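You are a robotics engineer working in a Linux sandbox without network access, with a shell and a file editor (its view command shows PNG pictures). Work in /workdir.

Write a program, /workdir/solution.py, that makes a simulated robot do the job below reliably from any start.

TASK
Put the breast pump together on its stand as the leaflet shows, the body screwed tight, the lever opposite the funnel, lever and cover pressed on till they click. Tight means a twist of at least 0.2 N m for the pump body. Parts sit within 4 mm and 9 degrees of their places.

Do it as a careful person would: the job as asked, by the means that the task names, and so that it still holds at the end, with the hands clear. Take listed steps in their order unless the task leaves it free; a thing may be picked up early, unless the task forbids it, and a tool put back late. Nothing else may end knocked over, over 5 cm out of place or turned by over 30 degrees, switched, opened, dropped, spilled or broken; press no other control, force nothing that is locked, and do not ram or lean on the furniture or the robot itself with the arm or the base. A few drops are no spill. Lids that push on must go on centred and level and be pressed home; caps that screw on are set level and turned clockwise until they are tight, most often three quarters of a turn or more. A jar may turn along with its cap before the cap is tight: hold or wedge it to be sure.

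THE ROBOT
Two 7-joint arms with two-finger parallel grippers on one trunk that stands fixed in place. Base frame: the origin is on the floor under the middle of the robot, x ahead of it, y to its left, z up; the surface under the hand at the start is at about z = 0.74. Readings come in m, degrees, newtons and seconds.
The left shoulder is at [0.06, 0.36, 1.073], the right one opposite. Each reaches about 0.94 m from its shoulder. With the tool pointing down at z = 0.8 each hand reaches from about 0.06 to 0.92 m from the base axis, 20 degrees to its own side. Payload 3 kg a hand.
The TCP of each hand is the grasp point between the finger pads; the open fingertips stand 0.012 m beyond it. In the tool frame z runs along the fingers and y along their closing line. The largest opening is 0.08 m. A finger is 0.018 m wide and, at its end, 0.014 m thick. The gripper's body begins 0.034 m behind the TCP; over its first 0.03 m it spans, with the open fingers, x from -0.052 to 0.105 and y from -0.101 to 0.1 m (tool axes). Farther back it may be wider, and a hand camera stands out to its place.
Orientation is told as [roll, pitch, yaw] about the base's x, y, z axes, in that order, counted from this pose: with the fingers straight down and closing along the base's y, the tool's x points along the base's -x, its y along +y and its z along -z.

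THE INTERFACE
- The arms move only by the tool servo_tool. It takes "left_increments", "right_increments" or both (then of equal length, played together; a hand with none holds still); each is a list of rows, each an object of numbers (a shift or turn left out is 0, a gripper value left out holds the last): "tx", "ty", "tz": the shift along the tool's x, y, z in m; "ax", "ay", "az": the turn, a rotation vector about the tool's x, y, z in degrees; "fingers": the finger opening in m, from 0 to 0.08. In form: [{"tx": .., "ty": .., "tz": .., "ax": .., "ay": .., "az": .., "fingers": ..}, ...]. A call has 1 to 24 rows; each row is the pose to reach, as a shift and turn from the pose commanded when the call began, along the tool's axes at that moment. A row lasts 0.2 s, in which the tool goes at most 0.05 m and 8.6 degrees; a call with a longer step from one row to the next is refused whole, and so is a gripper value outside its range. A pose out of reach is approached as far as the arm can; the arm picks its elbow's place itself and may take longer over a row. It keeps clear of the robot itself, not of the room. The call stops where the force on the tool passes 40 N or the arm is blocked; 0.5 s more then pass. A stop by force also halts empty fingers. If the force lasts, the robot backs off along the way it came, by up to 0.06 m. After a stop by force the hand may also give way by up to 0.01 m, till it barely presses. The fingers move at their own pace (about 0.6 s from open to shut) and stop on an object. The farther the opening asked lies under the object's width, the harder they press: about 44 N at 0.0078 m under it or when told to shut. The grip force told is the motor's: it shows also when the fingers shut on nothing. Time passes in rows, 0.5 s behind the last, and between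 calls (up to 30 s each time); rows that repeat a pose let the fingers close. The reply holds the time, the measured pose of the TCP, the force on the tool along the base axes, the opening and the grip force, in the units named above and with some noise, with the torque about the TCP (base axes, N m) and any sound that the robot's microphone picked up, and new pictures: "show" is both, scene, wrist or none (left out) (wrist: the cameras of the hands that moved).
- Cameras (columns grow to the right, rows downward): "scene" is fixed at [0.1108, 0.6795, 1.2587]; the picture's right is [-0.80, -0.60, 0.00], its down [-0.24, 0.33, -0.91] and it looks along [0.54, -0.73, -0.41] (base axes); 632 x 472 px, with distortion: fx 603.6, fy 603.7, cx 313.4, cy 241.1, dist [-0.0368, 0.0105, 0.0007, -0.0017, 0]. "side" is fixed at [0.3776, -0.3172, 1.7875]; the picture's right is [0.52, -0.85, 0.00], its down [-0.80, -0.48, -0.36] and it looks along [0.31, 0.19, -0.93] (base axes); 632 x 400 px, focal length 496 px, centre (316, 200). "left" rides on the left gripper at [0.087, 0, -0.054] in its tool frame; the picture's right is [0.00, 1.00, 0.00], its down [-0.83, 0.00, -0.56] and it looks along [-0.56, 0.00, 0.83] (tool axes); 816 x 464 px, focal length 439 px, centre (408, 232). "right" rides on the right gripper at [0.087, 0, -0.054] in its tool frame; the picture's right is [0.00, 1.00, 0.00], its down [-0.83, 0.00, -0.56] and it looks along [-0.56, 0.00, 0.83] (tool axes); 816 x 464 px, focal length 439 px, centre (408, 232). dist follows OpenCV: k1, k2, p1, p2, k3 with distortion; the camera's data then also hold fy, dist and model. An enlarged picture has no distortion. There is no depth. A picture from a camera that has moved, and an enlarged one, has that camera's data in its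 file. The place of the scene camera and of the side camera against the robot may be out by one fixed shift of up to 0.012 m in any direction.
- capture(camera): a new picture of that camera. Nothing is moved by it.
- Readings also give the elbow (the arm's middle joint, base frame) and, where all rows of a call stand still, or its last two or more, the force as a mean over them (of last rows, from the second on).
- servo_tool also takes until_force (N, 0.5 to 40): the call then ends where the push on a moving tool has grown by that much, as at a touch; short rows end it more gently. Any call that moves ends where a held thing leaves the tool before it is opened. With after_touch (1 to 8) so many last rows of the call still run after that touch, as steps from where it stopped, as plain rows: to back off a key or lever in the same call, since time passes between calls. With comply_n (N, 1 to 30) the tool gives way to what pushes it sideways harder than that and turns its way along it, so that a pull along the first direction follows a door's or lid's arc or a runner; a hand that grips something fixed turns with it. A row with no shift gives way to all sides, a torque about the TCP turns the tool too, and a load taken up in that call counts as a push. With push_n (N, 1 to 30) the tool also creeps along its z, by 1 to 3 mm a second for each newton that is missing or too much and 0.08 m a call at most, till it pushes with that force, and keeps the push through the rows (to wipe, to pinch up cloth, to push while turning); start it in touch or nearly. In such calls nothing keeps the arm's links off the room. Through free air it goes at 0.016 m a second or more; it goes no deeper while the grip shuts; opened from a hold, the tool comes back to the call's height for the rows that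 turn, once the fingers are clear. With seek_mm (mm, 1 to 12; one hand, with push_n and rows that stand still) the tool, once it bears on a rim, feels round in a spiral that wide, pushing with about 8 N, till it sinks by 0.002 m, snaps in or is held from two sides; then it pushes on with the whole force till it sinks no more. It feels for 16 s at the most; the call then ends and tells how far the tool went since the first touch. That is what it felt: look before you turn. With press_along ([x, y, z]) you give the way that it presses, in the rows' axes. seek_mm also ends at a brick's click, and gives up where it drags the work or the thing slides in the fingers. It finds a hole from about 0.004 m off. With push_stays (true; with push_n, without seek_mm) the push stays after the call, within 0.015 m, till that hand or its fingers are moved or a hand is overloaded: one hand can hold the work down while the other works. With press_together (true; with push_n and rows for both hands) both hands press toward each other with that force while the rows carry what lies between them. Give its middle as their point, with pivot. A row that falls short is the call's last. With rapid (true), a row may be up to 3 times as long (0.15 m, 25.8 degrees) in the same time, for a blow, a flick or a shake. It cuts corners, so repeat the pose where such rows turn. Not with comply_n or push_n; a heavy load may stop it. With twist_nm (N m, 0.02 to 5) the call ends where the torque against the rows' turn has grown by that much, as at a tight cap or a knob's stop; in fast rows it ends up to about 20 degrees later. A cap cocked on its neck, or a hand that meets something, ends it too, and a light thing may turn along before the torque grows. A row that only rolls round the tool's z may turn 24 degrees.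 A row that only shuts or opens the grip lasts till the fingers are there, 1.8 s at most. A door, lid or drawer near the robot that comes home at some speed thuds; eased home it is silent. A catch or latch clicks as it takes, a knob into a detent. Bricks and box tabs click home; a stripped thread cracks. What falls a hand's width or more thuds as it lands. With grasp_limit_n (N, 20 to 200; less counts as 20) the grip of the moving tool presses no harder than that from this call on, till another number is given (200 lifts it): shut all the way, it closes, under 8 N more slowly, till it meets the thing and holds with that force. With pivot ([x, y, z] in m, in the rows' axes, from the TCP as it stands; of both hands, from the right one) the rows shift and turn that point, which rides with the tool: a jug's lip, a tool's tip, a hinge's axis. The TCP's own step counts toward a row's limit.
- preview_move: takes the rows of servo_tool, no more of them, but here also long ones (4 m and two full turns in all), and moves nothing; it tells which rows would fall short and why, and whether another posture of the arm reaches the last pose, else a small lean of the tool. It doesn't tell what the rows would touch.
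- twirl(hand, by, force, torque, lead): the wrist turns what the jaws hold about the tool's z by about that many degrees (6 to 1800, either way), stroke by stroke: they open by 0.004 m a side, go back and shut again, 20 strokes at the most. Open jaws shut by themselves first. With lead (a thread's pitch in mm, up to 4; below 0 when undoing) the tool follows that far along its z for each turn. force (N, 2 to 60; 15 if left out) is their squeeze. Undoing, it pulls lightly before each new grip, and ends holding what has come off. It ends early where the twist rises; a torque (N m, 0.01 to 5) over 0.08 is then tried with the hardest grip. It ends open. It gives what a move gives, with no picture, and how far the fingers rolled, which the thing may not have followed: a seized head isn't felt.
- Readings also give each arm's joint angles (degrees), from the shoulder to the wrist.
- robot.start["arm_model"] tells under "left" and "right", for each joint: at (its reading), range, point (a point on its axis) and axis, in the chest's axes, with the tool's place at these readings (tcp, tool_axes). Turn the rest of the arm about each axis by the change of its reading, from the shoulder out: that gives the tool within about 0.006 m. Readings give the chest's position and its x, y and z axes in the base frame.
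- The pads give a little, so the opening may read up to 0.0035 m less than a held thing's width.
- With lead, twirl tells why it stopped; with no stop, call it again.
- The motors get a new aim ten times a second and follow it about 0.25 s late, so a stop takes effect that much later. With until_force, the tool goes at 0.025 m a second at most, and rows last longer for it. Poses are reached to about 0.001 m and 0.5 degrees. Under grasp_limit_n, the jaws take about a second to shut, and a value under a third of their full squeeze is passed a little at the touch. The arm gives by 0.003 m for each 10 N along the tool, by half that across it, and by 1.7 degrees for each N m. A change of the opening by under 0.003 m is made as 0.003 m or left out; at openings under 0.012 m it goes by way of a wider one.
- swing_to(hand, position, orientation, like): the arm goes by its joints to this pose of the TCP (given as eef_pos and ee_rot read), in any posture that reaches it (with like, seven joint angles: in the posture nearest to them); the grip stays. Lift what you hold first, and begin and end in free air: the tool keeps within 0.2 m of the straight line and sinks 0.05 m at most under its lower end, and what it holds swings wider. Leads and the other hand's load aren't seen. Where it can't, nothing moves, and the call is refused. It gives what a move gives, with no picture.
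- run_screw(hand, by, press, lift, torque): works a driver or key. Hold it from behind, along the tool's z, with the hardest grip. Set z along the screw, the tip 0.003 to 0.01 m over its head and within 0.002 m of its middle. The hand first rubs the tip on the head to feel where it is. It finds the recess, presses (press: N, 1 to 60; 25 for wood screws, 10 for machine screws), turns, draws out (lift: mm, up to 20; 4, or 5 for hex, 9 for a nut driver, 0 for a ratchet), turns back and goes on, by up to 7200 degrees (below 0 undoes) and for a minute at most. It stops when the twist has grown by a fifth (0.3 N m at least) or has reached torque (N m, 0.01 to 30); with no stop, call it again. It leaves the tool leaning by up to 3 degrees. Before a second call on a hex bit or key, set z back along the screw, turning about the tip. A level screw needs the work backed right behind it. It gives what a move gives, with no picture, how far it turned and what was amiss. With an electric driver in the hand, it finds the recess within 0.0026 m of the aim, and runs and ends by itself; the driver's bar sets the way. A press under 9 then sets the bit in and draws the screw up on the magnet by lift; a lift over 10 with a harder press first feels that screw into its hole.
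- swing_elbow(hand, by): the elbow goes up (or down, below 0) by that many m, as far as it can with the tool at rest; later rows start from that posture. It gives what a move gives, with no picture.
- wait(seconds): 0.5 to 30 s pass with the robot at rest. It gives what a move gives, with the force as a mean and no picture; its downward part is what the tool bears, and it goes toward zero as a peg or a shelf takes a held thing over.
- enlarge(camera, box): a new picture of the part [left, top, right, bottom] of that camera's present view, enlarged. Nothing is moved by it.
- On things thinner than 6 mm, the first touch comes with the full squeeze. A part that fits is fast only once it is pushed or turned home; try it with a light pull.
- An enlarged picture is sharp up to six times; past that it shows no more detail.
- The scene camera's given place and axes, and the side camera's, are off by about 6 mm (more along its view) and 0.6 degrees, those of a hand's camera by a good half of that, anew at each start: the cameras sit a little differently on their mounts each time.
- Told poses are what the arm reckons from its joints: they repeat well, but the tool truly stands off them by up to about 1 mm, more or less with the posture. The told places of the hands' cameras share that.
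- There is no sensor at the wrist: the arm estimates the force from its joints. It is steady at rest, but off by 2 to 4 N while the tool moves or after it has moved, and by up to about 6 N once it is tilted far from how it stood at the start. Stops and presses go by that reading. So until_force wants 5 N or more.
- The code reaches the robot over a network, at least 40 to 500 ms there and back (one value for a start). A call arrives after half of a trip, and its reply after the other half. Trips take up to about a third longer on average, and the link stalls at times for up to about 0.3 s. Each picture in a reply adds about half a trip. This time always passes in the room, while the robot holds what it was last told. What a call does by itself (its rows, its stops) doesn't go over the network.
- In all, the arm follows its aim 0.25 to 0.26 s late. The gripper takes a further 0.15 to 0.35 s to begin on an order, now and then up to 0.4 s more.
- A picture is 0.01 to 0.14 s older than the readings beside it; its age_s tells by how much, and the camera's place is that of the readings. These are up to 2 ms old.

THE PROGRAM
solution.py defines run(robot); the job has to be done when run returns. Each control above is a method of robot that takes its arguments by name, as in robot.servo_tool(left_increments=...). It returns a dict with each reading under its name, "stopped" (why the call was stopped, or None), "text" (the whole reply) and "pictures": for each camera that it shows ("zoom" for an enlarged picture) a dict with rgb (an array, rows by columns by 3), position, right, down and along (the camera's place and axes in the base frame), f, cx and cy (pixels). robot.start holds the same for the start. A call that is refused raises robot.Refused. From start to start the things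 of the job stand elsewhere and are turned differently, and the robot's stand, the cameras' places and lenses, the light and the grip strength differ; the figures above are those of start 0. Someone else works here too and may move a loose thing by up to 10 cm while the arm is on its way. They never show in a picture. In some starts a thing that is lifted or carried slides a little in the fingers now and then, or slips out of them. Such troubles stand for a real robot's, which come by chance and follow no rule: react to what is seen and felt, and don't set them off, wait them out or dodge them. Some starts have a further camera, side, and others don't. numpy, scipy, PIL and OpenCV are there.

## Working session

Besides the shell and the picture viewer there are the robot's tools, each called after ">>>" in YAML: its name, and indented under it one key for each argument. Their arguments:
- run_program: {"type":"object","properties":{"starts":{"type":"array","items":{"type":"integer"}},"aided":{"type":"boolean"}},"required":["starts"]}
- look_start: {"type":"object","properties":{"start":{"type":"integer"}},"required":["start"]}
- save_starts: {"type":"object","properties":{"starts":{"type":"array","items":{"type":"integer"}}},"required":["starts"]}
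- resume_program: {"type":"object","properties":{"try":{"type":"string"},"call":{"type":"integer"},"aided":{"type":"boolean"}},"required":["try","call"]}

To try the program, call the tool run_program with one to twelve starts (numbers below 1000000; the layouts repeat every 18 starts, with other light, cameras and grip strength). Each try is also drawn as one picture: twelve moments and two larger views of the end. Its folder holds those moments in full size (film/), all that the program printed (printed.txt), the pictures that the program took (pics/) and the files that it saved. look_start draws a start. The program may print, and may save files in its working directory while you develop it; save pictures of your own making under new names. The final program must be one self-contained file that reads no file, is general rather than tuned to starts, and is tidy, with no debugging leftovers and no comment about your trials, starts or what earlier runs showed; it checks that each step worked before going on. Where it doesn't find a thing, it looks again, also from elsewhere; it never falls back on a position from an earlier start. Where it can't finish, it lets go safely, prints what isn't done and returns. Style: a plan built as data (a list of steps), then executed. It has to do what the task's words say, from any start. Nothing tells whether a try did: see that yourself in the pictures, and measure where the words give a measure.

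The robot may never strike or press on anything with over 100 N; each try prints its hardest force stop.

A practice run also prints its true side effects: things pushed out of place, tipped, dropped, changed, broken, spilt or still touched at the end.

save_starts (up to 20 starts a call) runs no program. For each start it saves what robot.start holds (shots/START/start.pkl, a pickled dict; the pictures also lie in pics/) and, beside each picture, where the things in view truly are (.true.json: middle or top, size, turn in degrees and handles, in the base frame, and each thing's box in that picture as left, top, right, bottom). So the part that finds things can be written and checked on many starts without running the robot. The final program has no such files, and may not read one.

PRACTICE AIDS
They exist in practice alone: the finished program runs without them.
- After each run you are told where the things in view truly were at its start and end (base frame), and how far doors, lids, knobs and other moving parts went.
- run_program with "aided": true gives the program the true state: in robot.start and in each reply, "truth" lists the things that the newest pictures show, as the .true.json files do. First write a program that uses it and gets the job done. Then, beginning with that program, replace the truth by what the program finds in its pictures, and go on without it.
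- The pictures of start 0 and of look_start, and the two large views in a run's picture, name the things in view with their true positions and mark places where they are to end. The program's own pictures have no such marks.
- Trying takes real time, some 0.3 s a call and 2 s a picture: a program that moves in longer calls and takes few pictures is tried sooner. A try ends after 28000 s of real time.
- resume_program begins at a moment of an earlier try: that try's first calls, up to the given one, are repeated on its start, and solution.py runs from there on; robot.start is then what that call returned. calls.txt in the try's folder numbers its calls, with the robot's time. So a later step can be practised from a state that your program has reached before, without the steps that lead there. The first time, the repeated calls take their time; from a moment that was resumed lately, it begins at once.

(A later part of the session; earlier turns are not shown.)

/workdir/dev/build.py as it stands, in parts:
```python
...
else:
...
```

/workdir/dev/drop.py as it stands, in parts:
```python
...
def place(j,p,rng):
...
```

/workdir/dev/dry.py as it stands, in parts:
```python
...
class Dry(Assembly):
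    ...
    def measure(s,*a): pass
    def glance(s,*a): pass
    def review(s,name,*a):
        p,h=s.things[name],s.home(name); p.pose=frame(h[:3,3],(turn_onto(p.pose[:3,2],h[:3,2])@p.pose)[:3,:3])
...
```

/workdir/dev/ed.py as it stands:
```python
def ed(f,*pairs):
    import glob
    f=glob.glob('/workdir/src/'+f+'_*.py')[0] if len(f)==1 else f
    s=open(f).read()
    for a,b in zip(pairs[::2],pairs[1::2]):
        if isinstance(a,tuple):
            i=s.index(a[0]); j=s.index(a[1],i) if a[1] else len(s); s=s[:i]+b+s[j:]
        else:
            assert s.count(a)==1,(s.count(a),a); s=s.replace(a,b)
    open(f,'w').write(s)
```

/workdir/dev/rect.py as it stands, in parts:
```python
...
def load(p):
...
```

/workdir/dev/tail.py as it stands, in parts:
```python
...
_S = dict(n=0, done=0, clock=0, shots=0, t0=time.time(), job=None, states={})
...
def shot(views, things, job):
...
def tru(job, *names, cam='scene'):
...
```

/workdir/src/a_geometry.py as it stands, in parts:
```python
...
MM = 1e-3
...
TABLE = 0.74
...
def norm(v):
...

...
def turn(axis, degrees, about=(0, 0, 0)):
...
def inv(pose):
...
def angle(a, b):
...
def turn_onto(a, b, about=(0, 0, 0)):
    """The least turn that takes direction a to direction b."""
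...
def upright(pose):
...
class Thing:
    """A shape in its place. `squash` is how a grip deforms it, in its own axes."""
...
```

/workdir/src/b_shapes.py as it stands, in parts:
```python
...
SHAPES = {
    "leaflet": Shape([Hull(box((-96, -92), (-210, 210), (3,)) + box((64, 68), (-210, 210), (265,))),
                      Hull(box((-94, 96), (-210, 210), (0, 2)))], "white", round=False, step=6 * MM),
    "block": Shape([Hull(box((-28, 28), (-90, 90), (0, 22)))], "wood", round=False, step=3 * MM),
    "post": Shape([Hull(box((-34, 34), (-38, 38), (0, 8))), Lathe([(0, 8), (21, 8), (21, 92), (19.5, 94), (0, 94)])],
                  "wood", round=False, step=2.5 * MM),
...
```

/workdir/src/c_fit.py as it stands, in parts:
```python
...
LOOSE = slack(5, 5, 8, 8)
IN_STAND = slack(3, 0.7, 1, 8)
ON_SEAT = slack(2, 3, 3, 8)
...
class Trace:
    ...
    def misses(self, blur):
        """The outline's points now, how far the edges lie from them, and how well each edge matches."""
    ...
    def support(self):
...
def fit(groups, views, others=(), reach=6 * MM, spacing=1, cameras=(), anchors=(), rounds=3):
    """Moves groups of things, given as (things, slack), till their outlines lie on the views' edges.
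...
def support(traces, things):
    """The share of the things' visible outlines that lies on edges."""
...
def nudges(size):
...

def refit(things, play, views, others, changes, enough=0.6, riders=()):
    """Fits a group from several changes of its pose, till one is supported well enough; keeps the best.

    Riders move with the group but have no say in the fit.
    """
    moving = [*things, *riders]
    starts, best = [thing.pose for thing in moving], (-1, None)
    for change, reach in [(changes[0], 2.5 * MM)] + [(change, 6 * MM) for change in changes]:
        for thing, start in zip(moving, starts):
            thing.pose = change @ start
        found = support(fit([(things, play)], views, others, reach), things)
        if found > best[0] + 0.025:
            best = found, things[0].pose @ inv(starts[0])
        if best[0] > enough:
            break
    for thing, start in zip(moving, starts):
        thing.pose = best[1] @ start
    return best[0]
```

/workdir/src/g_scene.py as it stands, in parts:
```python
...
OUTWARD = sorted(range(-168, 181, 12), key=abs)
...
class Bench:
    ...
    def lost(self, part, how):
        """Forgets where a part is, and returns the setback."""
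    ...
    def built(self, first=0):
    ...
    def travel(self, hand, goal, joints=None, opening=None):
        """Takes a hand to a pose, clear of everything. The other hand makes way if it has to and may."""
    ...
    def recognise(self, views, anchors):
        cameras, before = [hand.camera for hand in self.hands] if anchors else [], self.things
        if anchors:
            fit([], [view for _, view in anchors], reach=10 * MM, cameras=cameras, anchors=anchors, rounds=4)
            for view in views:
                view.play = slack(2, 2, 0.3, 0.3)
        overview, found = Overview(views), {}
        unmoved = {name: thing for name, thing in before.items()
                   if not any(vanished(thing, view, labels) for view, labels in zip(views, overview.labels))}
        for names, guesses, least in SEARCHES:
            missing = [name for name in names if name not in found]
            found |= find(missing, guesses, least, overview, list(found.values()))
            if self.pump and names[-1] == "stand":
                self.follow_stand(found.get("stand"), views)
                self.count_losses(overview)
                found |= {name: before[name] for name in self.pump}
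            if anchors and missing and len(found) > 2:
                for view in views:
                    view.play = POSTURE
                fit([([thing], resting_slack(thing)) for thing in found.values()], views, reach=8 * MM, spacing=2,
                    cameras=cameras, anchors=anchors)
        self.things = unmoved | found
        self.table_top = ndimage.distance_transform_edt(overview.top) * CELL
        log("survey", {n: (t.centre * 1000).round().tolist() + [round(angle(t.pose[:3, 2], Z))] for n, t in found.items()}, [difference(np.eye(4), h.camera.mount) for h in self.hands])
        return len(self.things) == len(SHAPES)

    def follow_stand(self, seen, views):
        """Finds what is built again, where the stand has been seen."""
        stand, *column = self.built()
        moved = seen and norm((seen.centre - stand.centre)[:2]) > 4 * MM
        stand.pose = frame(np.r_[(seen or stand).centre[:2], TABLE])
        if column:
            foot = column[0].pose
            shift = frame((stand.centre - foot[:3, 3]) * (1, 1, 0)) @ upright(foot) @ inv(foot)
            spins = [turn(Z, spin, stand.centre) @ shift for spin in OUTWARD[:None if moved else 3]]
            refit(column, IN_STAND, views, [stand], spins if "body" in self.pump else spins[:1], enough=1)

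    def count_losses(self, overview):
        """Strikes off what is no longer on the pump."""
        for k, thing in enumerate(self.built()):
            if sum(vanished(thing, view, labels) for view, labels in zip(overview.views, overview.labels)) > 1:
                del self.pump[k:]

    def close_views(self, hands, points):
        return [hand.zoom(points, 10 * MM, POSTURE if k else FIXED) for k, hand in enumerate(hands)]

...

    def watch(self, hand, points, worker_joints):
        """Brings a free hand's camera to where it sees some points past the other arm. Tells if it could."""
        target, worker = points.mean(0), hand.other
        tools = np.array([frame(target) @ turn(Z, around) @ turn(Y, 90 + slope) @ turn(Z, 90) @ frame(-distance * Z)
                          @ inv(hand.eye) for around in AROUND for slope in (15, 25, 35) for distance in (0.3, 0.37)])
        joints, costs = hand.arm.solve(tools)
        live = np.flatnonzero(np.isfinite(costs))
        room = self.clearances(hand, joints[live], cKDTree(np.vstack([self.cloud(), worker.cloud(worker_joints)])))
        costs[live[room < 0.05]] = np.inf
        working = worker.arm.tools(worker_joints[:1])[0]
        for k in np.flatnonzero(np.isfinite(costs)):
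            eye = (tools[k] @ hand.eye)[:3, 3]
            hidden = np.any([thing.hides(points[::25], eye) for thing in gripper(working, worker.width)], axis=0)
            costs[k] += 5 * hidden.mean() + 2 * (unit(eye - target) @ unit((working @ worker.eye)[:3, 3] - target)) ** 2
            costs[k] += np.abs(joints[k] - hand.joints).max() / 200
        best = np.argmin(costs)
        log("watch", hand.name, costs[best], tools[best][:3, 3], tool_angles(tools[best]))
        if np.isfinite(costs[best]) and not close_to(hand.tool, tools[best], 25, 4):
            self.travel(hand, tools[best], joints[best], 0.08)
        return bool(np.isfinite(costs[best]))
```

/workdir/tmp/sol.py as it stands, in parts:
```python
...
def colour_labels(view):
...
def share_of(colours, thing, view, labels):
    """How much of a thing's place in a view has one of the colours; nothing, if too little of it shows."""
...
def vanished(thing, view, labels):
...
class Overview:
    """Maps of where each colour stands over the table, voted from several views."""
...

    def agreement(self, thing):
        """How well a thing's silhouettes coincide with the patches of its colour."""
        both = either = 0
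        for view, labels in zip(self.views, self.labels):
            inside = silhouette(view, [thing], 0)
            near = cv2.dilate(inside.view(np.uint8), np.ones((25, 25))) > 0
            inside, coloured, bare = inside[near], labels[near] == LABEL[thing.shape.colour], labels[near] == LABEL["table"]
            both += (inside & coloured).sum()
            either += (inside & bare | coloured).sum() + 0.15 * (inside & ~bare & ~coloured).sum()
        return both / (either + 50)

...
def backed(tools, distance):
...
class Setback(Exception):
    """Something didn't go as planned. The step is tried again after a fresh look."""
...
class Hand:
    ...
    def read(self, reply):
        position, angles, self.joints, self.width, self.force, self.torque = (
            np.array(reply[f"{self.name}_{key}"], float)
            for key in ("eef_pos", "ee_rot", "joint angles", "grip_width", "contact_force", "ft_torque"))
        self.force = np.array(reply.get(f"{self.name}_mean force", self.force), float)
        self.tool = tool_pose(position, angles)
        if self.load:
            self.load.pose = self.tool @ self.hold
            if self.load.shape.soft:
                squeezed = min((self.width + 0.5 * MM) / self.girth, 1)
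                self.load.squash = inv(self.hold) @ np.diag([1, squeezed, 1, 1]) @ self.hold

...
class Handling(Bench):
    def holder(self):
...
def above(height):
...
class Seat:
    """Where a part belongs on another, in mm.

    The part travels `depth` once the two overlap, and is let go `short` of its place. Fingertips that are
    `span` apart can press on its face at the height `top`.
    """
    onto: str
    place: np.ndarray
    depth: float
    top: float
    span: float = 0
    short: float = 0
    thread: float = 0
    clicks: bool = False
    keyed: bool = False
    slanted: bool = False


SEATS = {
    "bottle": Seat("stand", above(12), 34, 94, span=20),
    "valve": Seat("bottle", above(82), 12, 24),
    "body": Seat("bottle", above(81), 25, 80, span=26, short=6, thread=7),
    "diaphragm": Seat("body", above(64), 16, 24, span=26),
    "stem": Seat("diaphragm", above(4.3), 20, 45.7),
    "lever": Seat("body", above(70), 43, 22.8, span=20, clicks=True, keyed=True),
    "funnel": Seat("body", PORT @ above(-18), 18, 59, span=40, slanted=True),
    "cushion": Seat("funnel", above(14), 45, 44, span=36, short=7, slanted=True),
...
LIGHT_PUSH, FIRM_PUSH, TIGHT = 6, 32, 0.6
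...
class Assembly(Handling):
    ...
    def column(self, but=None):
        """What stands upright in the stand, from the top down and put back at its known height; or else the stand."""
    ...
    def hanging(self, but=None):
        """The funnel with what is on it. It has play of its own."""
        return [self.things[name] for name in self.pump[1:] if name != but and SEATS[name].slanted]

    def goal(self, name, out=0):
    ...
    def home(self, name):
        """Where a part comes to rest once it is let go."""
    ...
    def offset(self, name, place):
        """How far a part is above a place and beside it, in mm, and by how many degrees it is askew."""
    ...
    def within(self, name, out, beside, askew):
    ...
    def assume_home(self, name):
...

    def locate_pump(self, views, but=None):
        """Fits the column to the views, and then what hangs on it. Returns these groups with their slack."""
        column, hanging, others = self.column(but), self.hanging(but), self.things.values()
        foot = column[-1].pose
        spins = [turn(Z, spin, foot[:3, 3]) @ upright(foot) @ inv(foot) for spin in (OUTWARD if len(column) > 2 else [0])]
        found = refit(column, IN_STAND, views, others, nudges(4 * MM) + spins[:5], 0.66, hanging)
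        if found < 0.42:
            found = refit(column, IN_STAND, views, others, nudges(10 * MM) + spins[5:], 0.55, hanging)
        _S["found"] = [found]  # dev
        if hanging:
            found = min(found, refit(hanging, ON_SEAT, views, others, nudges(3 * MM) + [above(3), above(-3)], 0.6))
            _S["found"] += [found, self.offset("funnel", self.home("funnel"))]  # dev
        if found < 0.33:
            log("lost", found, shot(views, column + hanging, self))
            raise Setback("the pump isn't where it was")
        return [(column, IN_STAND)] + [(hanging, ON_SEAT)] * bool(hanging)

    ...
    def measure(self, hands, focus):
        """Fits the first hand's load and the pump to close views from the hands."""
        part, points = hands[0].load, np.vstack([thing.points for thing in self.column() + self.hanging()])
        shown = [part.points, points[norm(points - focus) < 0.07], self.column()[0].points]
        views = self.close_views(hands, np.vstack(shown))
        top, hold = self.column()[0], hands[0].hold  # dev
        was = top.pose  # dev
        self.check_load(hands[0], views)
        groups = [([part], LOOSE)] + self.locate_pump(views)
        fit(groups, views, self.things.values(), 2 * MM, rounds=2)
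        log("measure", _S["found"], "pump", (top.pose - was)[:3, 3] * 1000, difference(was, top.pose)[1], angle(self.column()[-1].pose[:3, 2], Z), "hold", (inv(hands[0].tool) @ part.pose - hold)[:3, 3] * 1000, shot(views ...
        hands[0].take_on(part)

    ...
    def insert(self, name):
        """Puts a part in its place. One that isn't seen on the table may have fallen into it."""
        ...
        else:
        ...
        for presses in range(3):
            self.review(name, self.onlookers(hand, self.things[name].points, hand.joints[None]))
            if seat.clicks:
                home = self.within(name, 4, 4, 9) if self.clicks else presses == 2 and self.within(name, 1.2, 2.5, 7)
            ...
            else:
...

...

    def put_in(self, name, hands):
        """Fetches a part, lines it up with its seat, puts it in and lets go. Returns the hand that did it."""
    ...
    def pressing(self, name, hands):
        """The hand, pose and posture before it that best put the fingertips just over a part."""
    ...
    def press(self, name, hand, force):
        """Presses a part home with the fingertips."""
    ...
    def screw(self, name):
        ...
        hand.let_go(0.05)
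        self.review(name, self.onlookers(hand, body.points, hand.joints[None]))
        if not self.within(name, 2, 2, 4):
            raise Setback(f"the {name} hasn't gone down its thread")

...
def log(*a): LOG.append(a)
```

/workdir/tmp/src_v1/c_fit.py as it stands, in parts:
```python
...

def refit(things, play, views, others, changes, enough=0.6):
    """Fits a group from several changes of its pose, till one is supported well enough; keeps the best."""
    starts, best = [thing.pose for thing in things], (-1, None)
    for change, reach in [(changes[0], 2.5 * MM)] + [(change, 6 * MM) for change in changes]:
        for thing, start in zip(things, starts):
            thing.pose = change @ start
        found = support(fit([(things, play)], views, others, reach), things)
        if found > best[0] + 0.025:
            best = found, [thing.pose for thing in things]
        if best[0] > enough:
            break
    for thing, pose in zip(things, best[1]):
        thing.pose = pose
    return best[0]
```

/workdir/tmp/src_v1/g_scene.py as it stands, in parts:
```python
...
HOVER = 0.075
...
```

```bash
cd /workdir/dev && cat > e_.py <<'E'
from ed import ed
ed('c',
('def refit(', '# ---') if False else ('def refit(', None), '''def refit(things, play, views, others, changes, enough=0.6):
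    """Fits a group from several changes of its pose, till one is supported well enough; keeps the best."""
    starts, best = [thing.pose for thing in things], (-1, None)
    for change, reach in [(changes[0], 2.5 * MM)] + [(change, 6 * MM) for change in changes]:
        for thing, start in zip(things, starts):
            thing.pose = change @ start
        found = support(fit([(things, play)], views, others, reach), things)
        if found > best[0] + 0.025:
            best = found, [thing.pose for thing in things]
        if best[0] > enough:
            break
    for thing, pose in zip(things, best[1]):
        thing.pose = pose
    return best[0]


''')
ed('f','            if self.load.shape.soft:\n','            if self.load.shape.soft and self.girth > 0.02:\n')
ed('g',
('        unmoved = {name', '        for names, guesses'), '',
'''                self.count_losses(overview)
                found |= {name: before[name] for name in self.pump}
''','''                found |= {name: before[name] for name in self.pump if overview.misses(before[name]) < 2}
''',
'        overview, found = Overview(views), {}\n','''        overview, found = Overview(views), {}
        unmoved = {name: thing for name, thing in before.items() if not overview.misses(thing)}
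''',
'        self.things = unmoved | found\n','''        self.pump = list(itertools.takewhile(lambda name: found.get(name, before[name]) is before[name], self.pump))
        self.things = {name: thing for name, thing in (unmoved | found).items() if thing.points[:, 2].min() < TABLE + 0.04}
        self.things |= {name: before[name] for name in self.pump}
''',
'''        """Finds what is built again, where the stand has been seen."""
        stand, *column = self.built()
        moved = seen and norm((seen.centre - stand.centre)[:2]) > 4 * MM
''','''        """Finds what is built again, where the stand has been seen."""
        stand, *column = self.built()
''',
'OUTWARD[:None if moved else 3]]','OUTWARD]',
('    def count_losses', '    def close_views'), '',
'''    def watch(self, hand, points, worker_joints):
        """Brings a free hand's camera to where it sees some points past the other arm. Tells if it could."""
''','''    def watch(self, hand, points, worker_joints, earlier_views):
        """Brings a free hand's camera to where it sees some points past the other arm. Tells if it could."""
''',
'''            costs[k] += np.abs(joints[k] - hand.joints).max() / 200
''','''            costs[k] += 10 * sum(angle(eye - target, view.pose[:3, 3] - target) < 30 for view in earlier_views)
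            costs[k] += np.abs(joints[k] - hand.joints).max() / 200
''')
ed('d','''    def agreement(self, thing):''','''    def misses(self, thing):
        """In how many views the bare table shows where a thing should be."""
        return sum(vanished(thing, view, labels) for view, labels in zip(self.views, self.labels))

    def agreement(self, thing):''')
ed('i',
'''    `span` apart can press on its face at the height `top`.
''','''    `span` apart can press on its face at the height `top`. In its place it can lean by `play` degrees.
''',
'    thread: float = 0\n','    thread: float = 0\n    play: float = 3.2\n',
'short=6, thread=7)','short=6, thread=7, play=5.5)',
'18, 59, span=40, slanted','18, 59, span=40, play=6.5, slanted',
('    def locate_pump', '    def glance'), '''    def locate_pump(self, views, but=None):
        """Fits the pump, as a whole, to the views. Returns its parts."""
        whole = self.hanging(but) + self.column(but)
        foot = whole[-1].pose
        spins = [turn(Z, spin, foot[:3, 3]) @ upright(foot) @ inv(foot) for spin in (OUTWARD if len(whole) > 2 else [0])]
        found = refit(whole, IN_STAND, views, self.things.values(), nudges(4 * MM) + spins[:5], 0.66)
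        if found < 0.42:
            found = refit(whole, IN_STAND, views, self.things.values(), nudges(10 * MM) + spins[5:], 0.55)
        _S["found"] = [found]  # dev
        if found < 0.33:
            log("lost", found, shot(views, whole, self))
            raise Setback("the pump isn't where it was")
        return whole

''',
'for name in self.pump[1:] if name != but and SEATS[name].slanted]','for name in self.pump[:0:-1] if name != but and SEATS[name].slanted]',
('        shown = [part.points, points[norm', '        top, hold'), '''        views = self.close_views(hands, np.vstack([part.points, points[norm(points - focus) < 0.07]]))
''',
'''        groups = [([part], LOOSE)] + self.locate_pump(views)
        fit(groups, views, self.things.values(), 2 * MM, rounds=2)
''','''        fit([([part], LOOSE), (self.locate_pump(views), IN_STAND)], views, self.things.values(), 2 * MM, rounds=2)
''',
('    def review', '    def put_in'), '''    def locate_on_pump(self, name, views):
        """Fits the pump, and then a part at its seat, to the views. Returns the support for the part."""
        part, others = self.things[name], self.things.values()
        self.assume_home(name)
        self.locate_pump(views, but=name)
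        groups = [([part], ON_SEAT), (self.column(name), IN_STAND)]
        if hanging := self.hanging(name):
            funnel = hanging[-1].pose
            sags = [turn_onto(funnel[:3, 2], place[:3, 2], funnel[:3, 3]) for place in (self.home("funnel"), self.goal("funnel"))]
            found = refit(hanging, ON_SEAT, views, others, [np.eye(4)] + sags)
            _S["found"] += [found, self.offset("funnel", self.home("funnel"))]  # dev
            groups.append((hanging, ON_SEAT))
        self.assume_home(name)
        astray = nudges(2.5 * MM) + [above(out) for out in (4, -4, 9)]
        astray += [turn(Z, spin) for spin in ([] if part.shape.round else OUTWARD[1:])]
        astray += [above(tilt / 2) @ turn(axis, tilt, part.shape.centre) for tilt in (14, 28) for axis in (X, Y, -X, -Y)]
        found = refit([part], ON_SEAT, views, others, part.pose @ np.array(astray) @ inv(part.pose), 0.66)
        fit(groups, views, others, 2 * MM, rounds=2)
        return found

    def review(self, name, hand):
        """Measures how a part sits on the pump. While that looks odd, the other hand looks from further sides."""
        part, views = self.things[name], []
        self.assume_home(name)
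        points = part.points
        shown = np.vstack([points, self.things[SEATS[name].onto].points])
        for _ in range(3):
            views = self.close_views(self.onlookers(hand, points, hand.joints[None], views), shown) + views[1:]
            found = self.locate_on_pump(name, views)
            log("review", name, found, _S["found"], self.offset(name, self.home(name)), share_of(["table", "white"], part, views[0], colour_labels(views[0])), shot(views, [part] + self.column() + self.hanging(), self))
            if found > 0.5 and self.within(name, 4, 2.8, 6.5):
                break
        tru(self, name, SEATS[name].onto)  # dev
        pale = part.shape.colour != "white" and share_of(["table", "white"], part, views[0], colour_labels(views[0])) > 0.85
        if found < 0.3 or pale:
            raise self.lost(part, "isn't on the pump")

    def onlookers(self, hand, points, postures, earlier_views=()):
        hand.busy = True
        return [hand] + [hand.other] * self.watch(hand.other, points, postures, earlier_views)

    # -------------------------------------------------------------- fitting a part

    def insert(self, name):
        """Puts a part in its place. One that isn't seen on the table may be at its seat already."""
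        self.things.setdefault(name, Thing(SHAPES[name], self.home(name)))
        seat, hands = SEATS[name], [self.fitter] if SEATS[name].slanted else self.hands
        if self.holder() or not self.within(name, 14, 7, 20):
            hand = self.put_in(name, hands)
        else:
            hand, tool, joints = self.pressing(name, hands)
            self.travel(hand, backed(tool, HOVER), joints, 0.08)
        for presses in range(4):
            self.review(name, hand)
            if self.is_home(name, presses):
                self.pump.append(name)
                self.clicks = 0
                return
            if self.within(name, *((14, 7, 20) if presses < 2 else (5, 5, 11))):
                self.press(name, hand, FIRM_PUSH if seat.clicks else LIGHT_PUSH + 2)
            else:
                hand = self.put_in(name, hands)
        raise Setback(f"the {name} doesn't sit right")

    def is_home(self, name, presses):
        seat = SEATS[name]
        if seat.clicks:
            return self.clicks or (presses > 1 and self.within(name, 1.2, 2.5, 7))
        return self.within(name, *((3.3, 4, 7.5) if presses > 1 else (3 if seat.thread else 2.3, 2.8, seat.play)))

''',
'''        self.review(name, self.onlookers(hand, body.points, hand.joints[None]))
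        if not self.within(name, 2, 2, 4):''','''        self.review(name, hand)
        if not self.within(name, 2.5, 3.5, 5):''',
'            self.review(name, self.onlookers(hand, self.things[name].points, hand.joints[None]))\n','            self.review(name, hand)\n')
E
python3 e_.py && cd .. && sed -n '/def recognise/,/def close_views/p' src/g_scene.py && python3 dev/build.py && cat dev/dry.py | head -60
```

```text
    def recognise(self, views, anchors):
        cameras, before = [hand.camera for hand in self.hands] if anchors else [], self.things
        if anchors:
            fit([], [view for _, view in anchors], reach=10 * MM, cameras=cameras, anchors=anchors, rounds=4)
            for view in views:
                view.play = slack(2, 2, 0.3, 0.3)
        overview, found = Overview(views), {}
        unmoved = {name: thing for name, thing in before.items() if not overview.misses(thing)}
        for names, guesses, least in SEARCHES:
            missing = [name for name in names if name not in found]
            found |= find(missing, guesses, least, overview, list(found.values()))
            if self.pump and names[-1] == "stand":
                self.follow_stand(found.get("stand"), views)
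                found |= {name: before[name] for name in self.pump if overview.misses(before[name]) < 2}
            if anchors and missing and len(found) > 2:
                for view in views:
                    view.play = POSTURE
                fit([([thing], resting_slack(thing)) for thing in found.values()], views, reach=8 * MM, spacing=2,
                    cameras=cameras, anchors=anchors)
        self.pump = list(itertools.takewhile(lambda name: found.get(name, before[name]) is before[name], self.pump))
        self.things = {name: thing for name, thing in (unmoved | found).items() if thing.points[:, 2].min() < TABLE + 0.04}
        self.things |= {name: before[name] for name in self.pump}
        self.table_top = ndimage.distance_transform_edt(overview.top) * CELL
        log("survey", {n: (t.centre * 1000).round().tolist() + [round(angle(t.pose[:3, 2], Z))] for n, t in found.items()}, [difference(np.eye(4), h.camera.mount) for h in self.hands])
        return len(self.things) == len(SHAPES)

    def follow_stand(self, seen, views):
        """Finds what is built again, where the stand has been seen."""
        stand, *column = self.built()
        stand.pose = frame(np.r_[(seen or stand).centre[:2], TABLE])
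        if column:
            foot = column[0].pose
            shift = frame((stand.centre - foot[:3, 3]) * (1, 1, 0)) @ upright(foot) @ inv(foot)
            spins = [turn(Z, spin, stand.centre) @ shift for spin in OUTWARD]
            refit(column, IN_STAND, views, [stand], spins if "body" in self.pump else spins[:1], enough=1)

    def close_views(self, hands, points):
2202 lines
from util import *
import traceback
def fmt(x):
    if isinstance(x,(float,np.floating)): return '%.3g'%x
    if isinstance(x,(list,tuple)): return '('+' '.join(map(fmt,x))+')'
    if isinstance(x,np.ndarray): return '['+' '.join('%g'%round(v,1 if abs(x).max()>1.5 else 2) for v in x.ravel())+']'
    return str(x)
sol._S={'last':{'left_grasp_force':0,'right_grasp_force':0}}; sol.tru=lambda *a,**k:None; sol.shot=lambda *a:''
class Dry(Assembly):
    def __init__(s,n):
        st=pickle.load(open(f'shots/{n}/start.pkl','rb')); super().__init__(types.SimpleNamespace(start=st,Refused=KeyError))
        s.things=world(n)
        P=pickle.load(open('tmp/layouts.pkl','rb'))[n]
        for k,p in P.items(): s.things[k].pose=p
        top=np.zeros(CELLS[::-1]); top[50:520,50:290]=1; s.table_top=ndimage.distance_transform_edt(top)*CELL
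    def call(s,control,**a):
        for h in s.hands:
            if control=='swing_to' and a['hand']==h.name: h.joints=np.array(a['like']); h.tool=tool_pose(a['position'],a['orientation'])
            for r in a.get(h.name+'_increments',[]):
                h.tool=h.aim@twist(np.array([r['tx'],r['ty'],r['tz'],r['ax']*DEG,r['ay']*DEG,r['az']*DEG]))
                h.joints=h.arm.solve(h.tool[None],h.joints)[0][0]
                if 'fingers' in r: h.width=r['fingers'] or h.girth
            if h.load: h.load.pose=h.tool@h.hold
        s.clicks=1
        return dict(stopped='torque' if 'twist_nm' in a else None)
    def inspect(s,*a): return True
    def close_views(s,*a): return []
    def check_load(s,*a): return 1
    def measure(s,*a): pass
    def glance(s,*a): pass
    def review(s,name,*a):
        p,h=s.things[name],s.home(name); p.pose=frame(h[:3,3],(turn_onto(p.pose[:3,2],h[:3,2])@p.pose)[:3,:3])
    def push(s,*a,**k): pass
    def survey(s): pass
def play(j,n):
    sol.LOG.clear(); t0=time.time(); p='stand'
    try:
        for a,p in [('set_out','stand')]+[('insert',p) for p in ('bottle','valve','body')]+[('screw','body'),('face','body')]+[('insert',p) for p in ('diaphragm','stem','lever','funnel','cushion','cover')]:
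            for h in j.hands: h.busy=False
            getattr(j,a)(p)
        res='ok'
    except Setback as e: res='FAIL %s %s %s'%(p,e,[f.name for f in traceback.extract_tb(e.__traceback__)][1:])
    out=[]
    for l in sol.LOG:
        if l[0]=='fetch': out.append('%s:%s%.0f'%(l[1][:3],l[2][0],l[3]))
        elif l[0] in('screw','face'): out.append('%s:%s%.0f@%d'%(l[0],l[2][0],l[1],l[3]))
        elif l[0]=='aside': out.append('ASIDE%.0f'%l[1])
        elif l[0]=='spot': out.append(fmt(l[1][:2]))
        elif l[0]=='meeting': out.append('m')
        elif l[0]=='watch' and not np.isfinite(l[2]): out.append('NOWATCH')
    print(n,res,*out,'%.0fs'%(time.time()-t0),flush=True)
if __name__=='__main__':
  for n in eval(sys.argv[1]): play(Dry(n),n)
```

```bash
cd /workdir/dev && cat > e_.py <<'E'
from ed import ed
ed('g',
'''        self.pump = list(itertools.takewhile(lambda name: found.get(name, before[name]) is before[name], self.pump))
''','''        fallen = [name in found and norm(found[name].centre - before[name].centre) > 0.03 for name in self.pump]
        del self.pump[(fallen + [True]).index(True):]
''')
E
python3 e_.py && cd .. && python3 dev/build.py && timeout 550 python3 dev/dry.py 'range(0,18,6)'
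```

```text
2203 lines
0 ok [0.44 -0.04] sta:l1 bot:l0 val:r2 bod:r5 m screw:l4@210 face:l3@70 dia:l1 ste:r0 lev:r9 m fun:l1 cus:l1 cov:l1 39s
6 ok [0.5 -0.12] sta:l0 bot:l0 val:l1 bod:l0 screw:l3@225 face:l4@70 dia:l0 ste:l1 lev:r9 m fun:l1 cus:l1 cov:l1 34s
12 ok [0.62 0.09] sta:l0 bot:l0 val:l0 bod:r7 m screw:l4@240 face:l7@185 dia:l0 ste:r1 lev:r10 m fun:l2 cus:l2 cov:l2 33s
```

>>> run_program:
  starts: [40,46,47,49,50,51,52,53,66,54,55,56]

```text
start 40: the program ran to its end; ended at 750 s after 526 calls; force stops 0; side effects: none; picture: runs/031_start40/film.png
truly, at the start (base frame, m): pump stand middle [0.7, 0.1, 0.763], turned -90.0 degrees; collecting bottle middle [0.804, -0.067, 0.787], turned -112.0 degrees; pump valve middle [0.598, 0.014, 0.752], turned -170.0 degrees; pump diaphragm middle [0.693, -0.046, 0.752], turned -139.0 degrees; pump stem middle [0.521, -0.101, 0.763], turned -27.0 degrees; pump funnel middle [0.512, 0.175, 0.769], turned 134.0 degrees; funnel cushion middle [0.825, 0.099, 0.762], turned 129.0 degrees; pump body middle [0.812, 0.292, 0.76], turned -10.0 degrees; pump lever middle [0.49, -0.001, 0.761], turned -116.0 degrees; funnel cover middle [0.811, 0.413, 0.752], turned 79.0 degrees; lever post middle [0.74, -0.22, 0.787], turned -90.0 degrees; funnel block middle [0.66, 0.325, 0.751], turned -90.0 degrees
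truly, at the end (base frame, m): pump stand middle [0.61, 0.111, 0.763], turned -112.0 degrees; collecting bottle middle [0.611, 0.112, 0.799], turned 68.0 degrees; pump valve middle [0.611, 0.111, 0.846], turned -27.0 degrees; pump diaphragm middle [0.611, 0.112, 0.909], turned -140.0 degrees; pump stem middle [0.611, 0.112, 0.924], turned 3.0 degrees; pump funnel middle [0.551, 0.093, 0.909], turned -10.0 degrees; funnel cushion middle [0.546, 0.091, 0.913], turned -14.0 degrees; pump body middle [0.593, 0.106, 0.873], turned 17.0 degrees; pump lever middle [0.63, 0.118, 0.878], turned 18.0 degrees; funnel cover middle [0.525, 0.085, 0.932], turned -50.0 degrees
The pump is put together.

start 46: the program ran to its end; ended at 957 s after 684 calls; force stops 0; side effects: none; picture: runs/031_start46/film.png
truly, at the start (base frame, m): pump stand middle [0.601, 0.091, 0.763], turned -91.0 degrees; collecting bottle middle [0.5, -0.166, 0.787], turned -172.0 degrees; pump valve middle [0.516, -0.043, 0.752], turned 58.0 degrees; pump diaphragm middle [0.615, -0.066, 0.752], turned -117.0 degrees; pump stem middle [0.638, -0.225, 0.763], turned 29.0 degrees; pump funnel middle [0.751, 0.355, 0.769], turned 90.0 degrees; funnel cushion middle [0.762, 0.271, 0.762], turned -154.0 degrees; pump body middle [0.764, 0.087, 0.76], turned -154.0 degrees; pump lever middle [0.721, -0.213, 0.76], turned -167.0 degrees; funnel cover middle [0.417, 0.173, 0.752], turned 3.0 degrees; funnel block middle [0.61, 0.275, 0.751], turned -90.0 degrees; lever post middle [0.747, -0.283, 0.787], turned -61.0 degrees
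truly, at the end (base frame, m): pump stand middle [0.589, 0.071, 0.763], turned -91.0 degrees; collecting bottle middle [0.589, 0.07, 0.799], turned -27.0 degrees; pump valve middle [0.589, 0.071, 0.846], turned -85.0 degrees; pump diaphragm middle [0.59, 0.07, 0.91], turned -67.0 degrees; pump stem middle [0.589, 0.07, 0.925], turned 126.0 degrees; pump funnel middle [0.53, -0.13, 0.769], turned 101.0 degrees; funnel cushion middle [0.762, 0.271, 0.762], turned -154.0 degrees; pump body middle [0.594, 0.087, 0.875], turned -106.0 degrees; pump lever middle [0.574, 0.055, 0.88], turned -136.0 degrees; funnel cover middle [0.417, 0.173, 0.752], turned 3.0 degrees
Setback: there is no room to hold the bottle
Setback: there is no room to hold the bottle
Setback: there is no room to hold the bottle
Setback: there is no room to hold the bottle
Setback: there is no room to hold the bottle
Setback: there is no room to hold the bottle
Setback: there is no room to hold the bottle
Setback: there is no room to hold the bottle
Not done: insert funnel, insert cushion, insert cover, straighten cover

start 47: the program ran to its end; ended at 869 s after 513 calls; force stops 0; side effects: none; picture: runs/031_start47/film.png
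truly, at the start (base frame, m): pump stand middle [0.738, 0.095, 0.763], turned 86.0 degrees; collecting bottle middle [0.733, -0.019, 0.787], turned 59.0 degrees; pump valve middle [0.571, 0.258, 0.752], turned -47.0 degrees; pump diaphragm middle [0.465, -0.04, 0.752], turned -20.0 degrees; pump stem middle [0.664, -0.253, 0.763], turned -74.0 degrees; pump funnel middle [0.751, 0.252, 0.769], turned -34.0 degrees; funnel cushion middle [0.565, -0.048, 0.762], turned 46.0 degrees; pump body middle [0.899, 0.395, 0.76], turned 115.0 degrees; pump lever middle [0.853, -0.254, 0.761], turned -42.0 degrees; funnel cover middle [0.707, 0.496, 0.752], turned 141.0 degrees; lever post middle [0.74, -0.22, 0.787], turned -90.0 degrees; funnel block middle [0.66, 0.325, 0.751], turned -90.0 degrees
truly, at the end (base frame, m): pump stand middle [0.52, 0.111, 0.763], turned 56.0 degrees; collecting bottle middle [0.521, 0.111, 0.799], turned 13.0 degrees; pump valve middle [0.521, 0.111, 0.846], turned -118.0 degrees; pump diaphragm middle [0.52, 0.112, 0.909], turned 22.0 degrees; pump stem middle [0.52, 0.112, 0.924], turned -79.0 degrees; pump funnel middle [0.568, 0.152, 0.909], turned 3.0 degrees; funnel cushion middle [0.572, 0.156, 0.913], turned 114.0 degrees; pump body middle [0.535, 0.123, 0.873], turned -139.0 degrees; pump lever middle [0.505, 0.098, 0.878], turned -139.0 degrees; funnel cover middle [0.589, 0.17, 0.931], turned 129.0 degrees
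The pump is put together.

start 49: the program ran to its end; ended at 823 s after 590 calls; force stops 0; side effects: none; picture: runs/031_start49/film.png
truly, at the start (base frame, m): pump stand middle [0.673, 0.064, 0.763], turned -180.0 degrees; collecting bottle middle [0.544, -0.076, 0.787], turned 177.0 degrees; pump valve middle [0.636, 0.248, 0.752], turned 60.0 degrees; pump diaphragm middle [0.585, 0.182, 0.752], turned -89.0 degrees; pump stem middle [0.525, 0.081, 0.763], turned 100.0 degrees; pump funnel middle [0.816, 0.578, 0.769], turned 112.0 degrees; funnel cushion middle [0.439, 0.194, 0.762], turned 49.0 degrees; pump body middle [0.748, 0.273, 0.76], turned -11.0 degrees; pump lever middle [0.713, -0.171, 0.76], turned 4.0 degrees; funnel cover middle [0.759, 0.474, 0.752], turned -120.0 degrees; lever post middle [0.69, -0.07, 0.787], turned -90.0 degrees; funnel block middle [0.61, 0.475, 0.751], turned -90.0 degrees; leaflet middle [0.93, 0.247, 0.873], turned -94.0 degrees
truly, at the end (base frame, m): pump stand middle [0.38, -0.001, 0.763], turned 158.0 degrees; collecting bottle middle [0.38, -0.001, 0.799], turned 118.0 degrees; pump valve middle [0.379, -0.001, 0.846], turned -81.0 degrees; pump diaphragm middle [0.379, -0.002, 0.909], turned -119.0 degrees; pump stem middle [0.379, -0.002, 0.924], turned 103.0 degrees; pump funnel middle [0.437, 0.024, 0.909], turned 96.0 degrees; funnel cushion middle [0.442, 0.027, 0.912], turned 71.0 degrees; pump body middle [0.396, 0.006, 0.873], turned -155.0 degrees; pump lever middle [0.361, -0.01, 0.878], turned -155.0 degrees; funnel cover middle [0.462, 0.036, 0.931], turned -144.0 degrees; funnel block middle [0.61, 0.475, 0.751], turned -90.0 degrees
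Setback: the part in the hand can't be made out
Setback: the part in the hand can't be made out
The pump is put together.

start 50: the program ran to its end; ended at 1347 s after 831 calls; force stops 0; side effects: none; picture: runs/031_start50/film.png
truly, at the start (base frame, m): pump stand middle [0.748, -0.083, 0.763], turned 104.0 degrees; collecting bottle middle [0.58, -0.013, 0.787], turned -83.0 degrees; pump valve middle [0.792, 0.046, 0.752], turned -7.0 degrees; pump diaphragm middle [0.453, 0.004, 0.752], turned 3.0 degrees; pump stem middle [0.452, -0.138, 0.763], turned -9.0 degrees; pump funnel middle [0.455, 0.379, 0.769], turned 1.0 degrees; funnel cushion middle [0.412, 0.131, 0.762], turned -56.0 degrees; pump body middle [0.617, 0.114, 0.76], turned 30.0 degrees; pump lever middle [0.881, -0.259, 0.761], turned 166.0 degrees; funnel cover middle [0.758, 0.294, 0.752], turned -48.0 degrees; lever post middle [0.69, -0.27, 0.787], turned -90.0 degrees; funnel block middle [0.61, 0.275, 0.751], turned -90.0 degrees; leaflet middle [0.95, 0.117, 0.873], turned -93.0 degrees
truly, at the end (base frame, m): pump stand middle [0.581, -0.149, 0.763], turned 96.0 degrees; collecting bottle middle [0.405, -0.122, 0.766], turned -10.0 degrees; pump valve middle [0.413, -0.076, 0.766], turned -11.0 degrees; pump diaphragm middle [0.424, -0.013, 0.764], turned 168.0 degrees; pump stem middle [0.429, 0.012, 0.763], turned 159.0 degrees; pump funnel middle [0.455, 0.379, 0.769], turned 1.0 degrees; funnel cushion middle [0.412, 0.131, 0.762], turned -56.0 degrees; pump body middle [0.435, -0.053, 0.771], turned 170.0 degrees; pump lever middle [0.399, -0.041, 0.76], turned 170.0 degrees; funnel cover middle [0.758, 0.294, 0.752], turned -48.0 degrees
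Setback: the right hand didn't get hold of a part
Setback: the pump isn't where it was
Setback: the right hand met something on its way to a part
Setback: the right hand met something on its way to a part
Setback: the right hand met something on its way to a part
Setback: the right hand met something on its way to a part
Setback: the right hand met something on its way to a part
Setback: the right hand met something on its way to a part
Setback: the right hand met something on its way to a part
Not done: insert lever, insert funnel, insert cushion, insert cover, straighten cover

start 51: the program ran to its end; ended at 2619 s after 1295 calls; force stops 0; side effects: none; picture: runs/031_start51/film.png
truly, at the start (base frame, m): pump stand middle [0.687, -0.054, 0.763], turned -152.0 degrees; collecting bottle middle [0.5, -0.26, 0.787], turned 24.0 degrees; pump valve middle [0.506, -0.08, 0.752], turned 74.0 degrees; pump diaphragm middle [0.462, -0.014, 0.752], turned 25.0 degrees; pump stem middle [0.692, -0.179, 0.763], turned -75.0 degrees; pump funnel middle [0.488, 0.1, 0.769], turned 149.0 degrees; funnel cushion middle [0.71, 0.205, 0.762], turned -59.0 degrees; pump body middle [0.737, 0.095, 0.76], turned 101.0 degrees; pump lever middle [0.827, -0.339, 0.761], turned 137.0 degrees; funnel cover middle [0.773, 0.335, 0.752], turned -59.0 degrees; funnel block middle [0.61, 0.225, 0.751], turned -90.0 degrees; lever post middle [0.69, -0.32, 0.787], turned -90.0 degrees
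truly, at the end (base frame, m): pump stand middle [0.652, -0.044, 0.763], turned -145.0 degrees; collecting bottle middle [0.653, -0.044, 0.799], turned 133.0 degrees; pump valve middle [0.653, -0.044, 0.846], turned -160.0 degrees; pump diaphragm middle [0.654, -0.045, 0.909], turned -24.0 degrees; pump stem middle [0.653, -0.045, 0.924], turned -56.0 degrees; pump funnel middle [0.591, -0.049, 0.909], turned 75.0 degrees; funnel cushion middle [0.567, -0.05, 0.919], turned 118.0 degrees; pump body middle [0.635, -0.046, 0.873], turned 4.0 degrees; pump lever middle [0.674, -0.043, 0.878], turned 4.0 degrees; funnel cover middle [0.773, 0.335, 0.752], turned -59.0 degrees
Setback: the cushion has slipped out of the fingers
Setback: the cushion doesn't sit right
Setback: the cushion isn't on the pump
Setback: the cushion isn't on the pump
Setback: the cushion isn't on the pump
Setback: the cushion isn't on the pump
Setback: the cushion isn't on the pump
Setback: the cushion isn't on the pump
Not done: insert cushion, insert cover, straighten cover

start 52: the program ran to its end; ended at 788 s after 565 calls; force stops 0; side effects: none; picture: runs/031_start52/film.png
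truly, at the start (base frame, m): pump stand middle [0.761, -0.072, 0.763], turned 145.0 degrees; collecting bottle middle [0.614, -0.285, 0.787], turned 13.0 degrees; pump valve middle [0.623, 0.033, 0.752], turned -104.0 degrees; pump diaphragm middle [0.487, -0.072, 0.752], turned -18.0 degrees; pump stem middle [0.604, -0.128, 0.763], turned -83.0 degrees; pump funnel middle [0.528, 0.09, 0.769], turned 100.0 degrees; funnel cushion middle [0.562, 0.191, 0.762], turned 152.0 degrees; pump body middle [0.861, 0.343, 0.76], turned 162.0 degrees; pump lever middle [0.742, -0.374, 0.761], turned -7.0 degrees; funnel cover middle [0.799, 0.095, 0.752], turned -49.0 degrees; funnel block middle [0.66, 0.275, 0.751], turned -90.0 degrees; lever post middle [0.74, -0.27, 0.787], turned -90.0 degrees
truly, at the end (base frame, m): pump stand middle [0.4, 0.03, 0.763], turned 153.0 degrees; collecting bottle middle [0.4, 0.029, 0.799], turned 12.0 degrees; pump valve middle [0.4, 0.029, 0.846], turned -158.0 degrees; pump diaphragm middle [0.4, 0.029, 0.909], turned -35.0 degrees; pump stem middle [0.4, 0.029, 0.924], turned -43.0 degrees; pump funnel middle [0.437, 0.079, 0.909], turned 171.0 degrees; funnel cushion middle [0.44, 0.084, 0.913], turned -114.0 degrees; pump body middle [0.411, 0.044, 0.873], turned -126.0 degrees; pump lever middle [0.388, 0.012, 0.878], turned -125.0 degrees; funnel cover middle [0.453, 0.102, 0.932], turned -44.0 degrees
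Setback: the left hand didn't get hold of a part
The pump is put together.

start 53: the program ran to its end; ended at 1147 s after 717 calls; force stops 0; side effects: none; picture: runs/031_start53/film.png
truly, at the start (base frame, m): pump stand middle [0.629, 0.116, 0.763], turned 104.0 degrees; collecting bottle middle [0.64, -0.012, 0.787], turned 143.0 degrees; pump valve middle [0.506, 0.024, 0.752], turned 88.0 degrees; pump diaphragm middle [0.766, 0.0, 0.752], turned -116.0 degrees; pump stem middle [0.614, -0.104, 0.763], turned -114.0 degrees; pump funnel middle [0.513, 0.413, 0.769], turned -135.0 degrees; funnel cushion middle [0.626, 0.231, 0.762], turned 11.0 degrees; pump body middle [0.777, 0.271, 0.76], turned -41.0 degrees; pump lever middle [0.804, -0.127, 0.761], turned -95.0 degrees; funnel cover middle [0.783, 0.432, 0.752], turned -159.0 degrees; funnel block middle [0.61, 0.375, 0.751], turned -90.0 degrees; lever post middle [0.69, -0.17, 0.787], turned -90.0 degrees; leaflet middle [0.945, 0.225, 0.873], turned -89.0 degrees
truly, at the end (base frame, m): pump stand middle [0.439, -0.13, 0.763], turned 51.0 degrees; collecting bottle middle [0.439, -0.13, 0.799], turned 132.0 degrees; pump valve middle [0.439, -0.13, 0.846], turned 89.0 degrees; pump diaphragm middle [0.44, -0.129, 0.909], turned -173.0 degrees; pump stem middle [0.441, -0.13, 0.924], turned -160.0 degrees; pump funnel middle [0.513, 0.413, 0.769], turned -135.0 degrees; funnel cushion middle [0.626, 0.231, 0.762], turned 11.0 degrees; pump body middle [0.454, -0.119, 0.873], turned -144.0 degrees; pump lever middle [0.718, -0.159, 0.76], turned -37.0 degrees; funnel cover middle [0.783, 0.432, 0.752], turned -159.0 degrees; funnel block middle [0.61, 0.375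, 0.751], turned -90.0 degrees
Setback: the lever has slipped out of the fingers
Setback: the right hand met something on its way to a part
Setback: the right hand met something on its way to a part
Setback: the right hand met something on its way to a part
Setback: the right hand met something on its way to a part
Setback: the right hand met something on its way to a part
Setback: the right hand met something on its way to a part
Setback: the right hand met something on its way to a part
Not done: insert lever, insert funnel, insert cushion, insert cover, straighten cover

start 66: the program ran to its end; ended at 888 s after 569 calls; force stops 0; side effects: none; picture: runs/031_start66/film.png
truly, at the start (base frame, m): pump stand middle [0.681, 0.137, 0.763], turned 168.0 degrees; collecting bottle middle [0.686, -0.019, 0.787], turned -150.0 degrees; pump valve middle [0.697, 0.303, 0.752], turned -52.0 degrees; pump diaphragm middle [0.53, -0.052, 0.752], turned 70.0 degrees; pump stem middle [0.607, -0.216, 0.763], turned 88.0 degrees; pump funnel middle [0.442, 0.347, 0.769], turned -131.0 degrees; funnel cushion middle [0.769, 0.279, 0.762], turned 113.0 degrees; pump body middle [0.488, 0.041, 0.76], turned 9.0 degrees; pump lever middle [0.845, -0.143, 0.761], turned 178.0 degrees; funnel cover middle [0.621, 0.496, 0.752], turned 61.0 degrees; funnel block middle [0.61, 0.325, 0.751], turned -90.0 degrees; lever post middle [0.69, -0.22, 0.787], turned -90.0 degrees
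truly, at the end (base frame, m): pump stand middle [0.38, -0.13, 0.763], turned 123.0 degrees; collecting bottle middle [0.38, -0.131, 0.799], turned -74.0 degrees; pump valve middle [0.38, -0.131, 0.846], turned -19.0 degrees; pump diaphragm middle [0.38, -0.132, 0.909], turned 75.0 degrees; pump stem middle [0.38, -0.132, 0.924], turned 63.0 degrees; pump funnel middle [0.435, -0.103, 0.909], turned -153.0 degrees; funnel cushion middle [0.441, -0.1, 0.912], turned 98.0 degrees; pump body middle [0.396, -0.123, 0.873], turned -153.0 degrees; pump lever middle [0.361, -0.141, 0.878], turned -153.0 degrees; funnel cover middle [0.461, -0.09, 0.931], turned 18.0 degrees; funnel block middle [0.61, 0.325, 0.751], turned -90.0 degrees
Setback: the lever has slipped out of the fingers
The pump is put together.

start 54: the program ran to its end; ended at 722 s after 506 calls; force stops 0; side effects: none; picture: runs/031_start54/film.png
truly, at the start (base frame, m): pump stand middle [0.569, -0.15, 0.763], turned 167.0 degrees; collecting bottle middle [0.724, 0.051, 0.787], turned 54.0 degrees; pump valve middle [0.85, -0.23, 0.752], turned 178.0 degrees; pump diaphragm middle [0.608, -0.032, 0.752], turned 180.0 degrees; pump stem middle [0.672, -0.267, 0.763], turned -176.0 degrees; pump funnel middle [0.78, 0.315, 0.769], turned -69.0 degrees; funnel cushion middle [0.727, 0.204, 0.762], turned 60.0 degrees; pump body middle [0.748, -0.177, 0.76], turned -119.0 degrees; pump lever middle [0.849, -0.37, 0.761], turned -96.0 degrees; funnel cover middle [0.508, 0.129, 0.752], turned -120.0 degrees; funnel block middle [0.61, 0.175, 0.751], turned -90.0 degrees; lever post middle [0.69, -0.37, 0.787], turned -90.0 degrees
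truly, at the end (base frame, m): pump stand middle [0.433, -0.04, 0.763], turned 137.0 degrees; collecting bottle middle [0.432, -0.041, 0.799], turned -166.0 degrees; pump valve middle [0.432, -0.04, 0.846], turned 82.0 degrees; pump diaphragm middle [0.433, -0.041, 0.909], turned 135.0 degrees; pump stem middle [0.433, -0.04, 0.924], turned -154.0 degrees; pump funnel middle [0.47, 0.008, 0.909], turned -44.0 degrees; funnel cushion middle [0.474, 0.013, 0.913], turned 115.0 degrees; pump body middle [0.443, -0.026, 0.873], turned -128.0 degrees; pump lever middle [0.42, -0.057, 0.878], turned -127.0 degrees; funnel cover middle [0.487, 0.03, 0.932], turned -50.0 degrees
The pump is put together.

start 55: the program ran to its end; ended at 868 s after 511 calls; force stops 0; side effects: none; picture: runs/031_start55/film.png
truly, at the start (base frame, m): pump stand middle [0.657, 0.159, 0.763], turned -88.0 degrees; collecting bottle middle [0.507, 0.123, 0.787], turned -21.0 degrees; pump valve middle [0.807, 0.15, 0.752], turned 40.0 degrees; pump diaphragm middle [0.655, 0.036, 0.752], turned -60.0 degrees; pump stem middle [0.555, 0.003, 0.763], turned 177.0 degrees; pump funnel middle [0.529, 0.221, 0.769], turned -48.0 degrees; funnel cushion middle [0.419, 0.23, 0.762], turned 173.0 degrees; pump body middle [0.782, -0.023, 0.76], turned -94.0 degrees; pump lever middle [0.711, -0.214, 0.764], turned 139.0 degrees; funnel cover middle [0.75, 0.463, 0.752], turned 76.0 degrees; lever post middle [0.646, -0.173, 0.787], turned -52.0 degrees; funnel block middle [0.61, 0.375, 0.751], turned -90.0 degrees
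truly, at the end (base frame, m): pump stand middle [0.41, -0.07, 0.763], turned -148.0 degrees; collecting bottle middle [0.41, -0.07, 0.799], turned 77.0 degrees; pump valve middle [0.411, -0.07, 0.846], turned 68.0 degrees; pump diaphragm middle [0.411, -0.07, 0.909], turned -53.0 degrees; pump stem middle [0.411, -0.07, 0.924], turned -171.0 degrees; pump funnel middle [0.458, -0.03, 0.909], turned -43.0 degrees; funnel cushion middle [0.462, -0.026, 0.913], turned 139.0 degrees; pump body middle [0.424, -0.058, 0.873], turned -140.0 degrees; pump lever middle [0.394, -0.083, 0.878], turned -141.0 degrees; funnel cover middle [0.479, -0.013, 0.932], turned 65.0 degrees; funnel block middle [0.61, 0.375, 0.751], turned -90.0 degrees
The pump is put together.

start 56: the program ran to its end; ended at 803 s after 482 calls; force stops 1, the hardest at 40 N; side effects: none; picture: runs/031_start56/film.png
truly, at the start (base frame, m): pump stand middle [0.492, 0.101, 0.763], turned 111.0 degrees; collecting bottle middle [0.644, 0.15, 0.787], turned 149.0 degrees; pump valve middle [0.729, 0.253, 0.752], turned -13.0 degrees; pump diaphragm middle [0.499, -0.082, 0.752], turned 104.0 degrees; pump stem middle [0.584, -0.123, 0.763], turned -49.0 degrees; pump funnel middle [0.42, 0.238, 0.769], turned 3.0 degrees; funnel cushion middle [0.71, 0.364, 0.762], turned 21.0 degrees; pump body middle [0.504, 0.385, 0.76], turned -93.0 degrees; pump lever middle [0.729, -0.026, 0.761], turned 77.0 degrees; funnel cover middle [0.774, 0.116, 0.752], turned 98.0 degrees; funnel block middle [0.61, 0.325, 0.751], turned -90.0 degrees; lever post middle [0.69, -0.22, 0.787], turned -90.0 degrees
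truly, at the end (base frame, m): pump stand middle [0.492, 0.101, 0.763], turned 111.0 degrees; collecting bottle middle [0.493, 0.101, 0.799], turned 58.0 degrees; pump valve middle [0.493, 0.102, 0.846], turned -145.0 degrees; pump diaphragm middle [0.493, 0.102, 0.909], turned 88.0 degrees; pump stem middle [0.493, 0.102, 0.924], turned -46.0 degrees; pump funnel middle [0.54, 0.142, 0.909], turned 0.0 degrees; funnel cushion middle [0.545, 0.146, 0.913], turned 11.0 degrees; pump body middle [0.507, 0.113, 0.873], turned -139.0 degrees; pump lever middle [0.477, 0.088, 0.878], turned -139.0 degrees; funnel cover middle [0.561, 0.161, 0.931], turned 92.0 degrees; funnel block middle [0.61, 0.325, 0.751], turned -90.0 degrees
The pump is put together.
```

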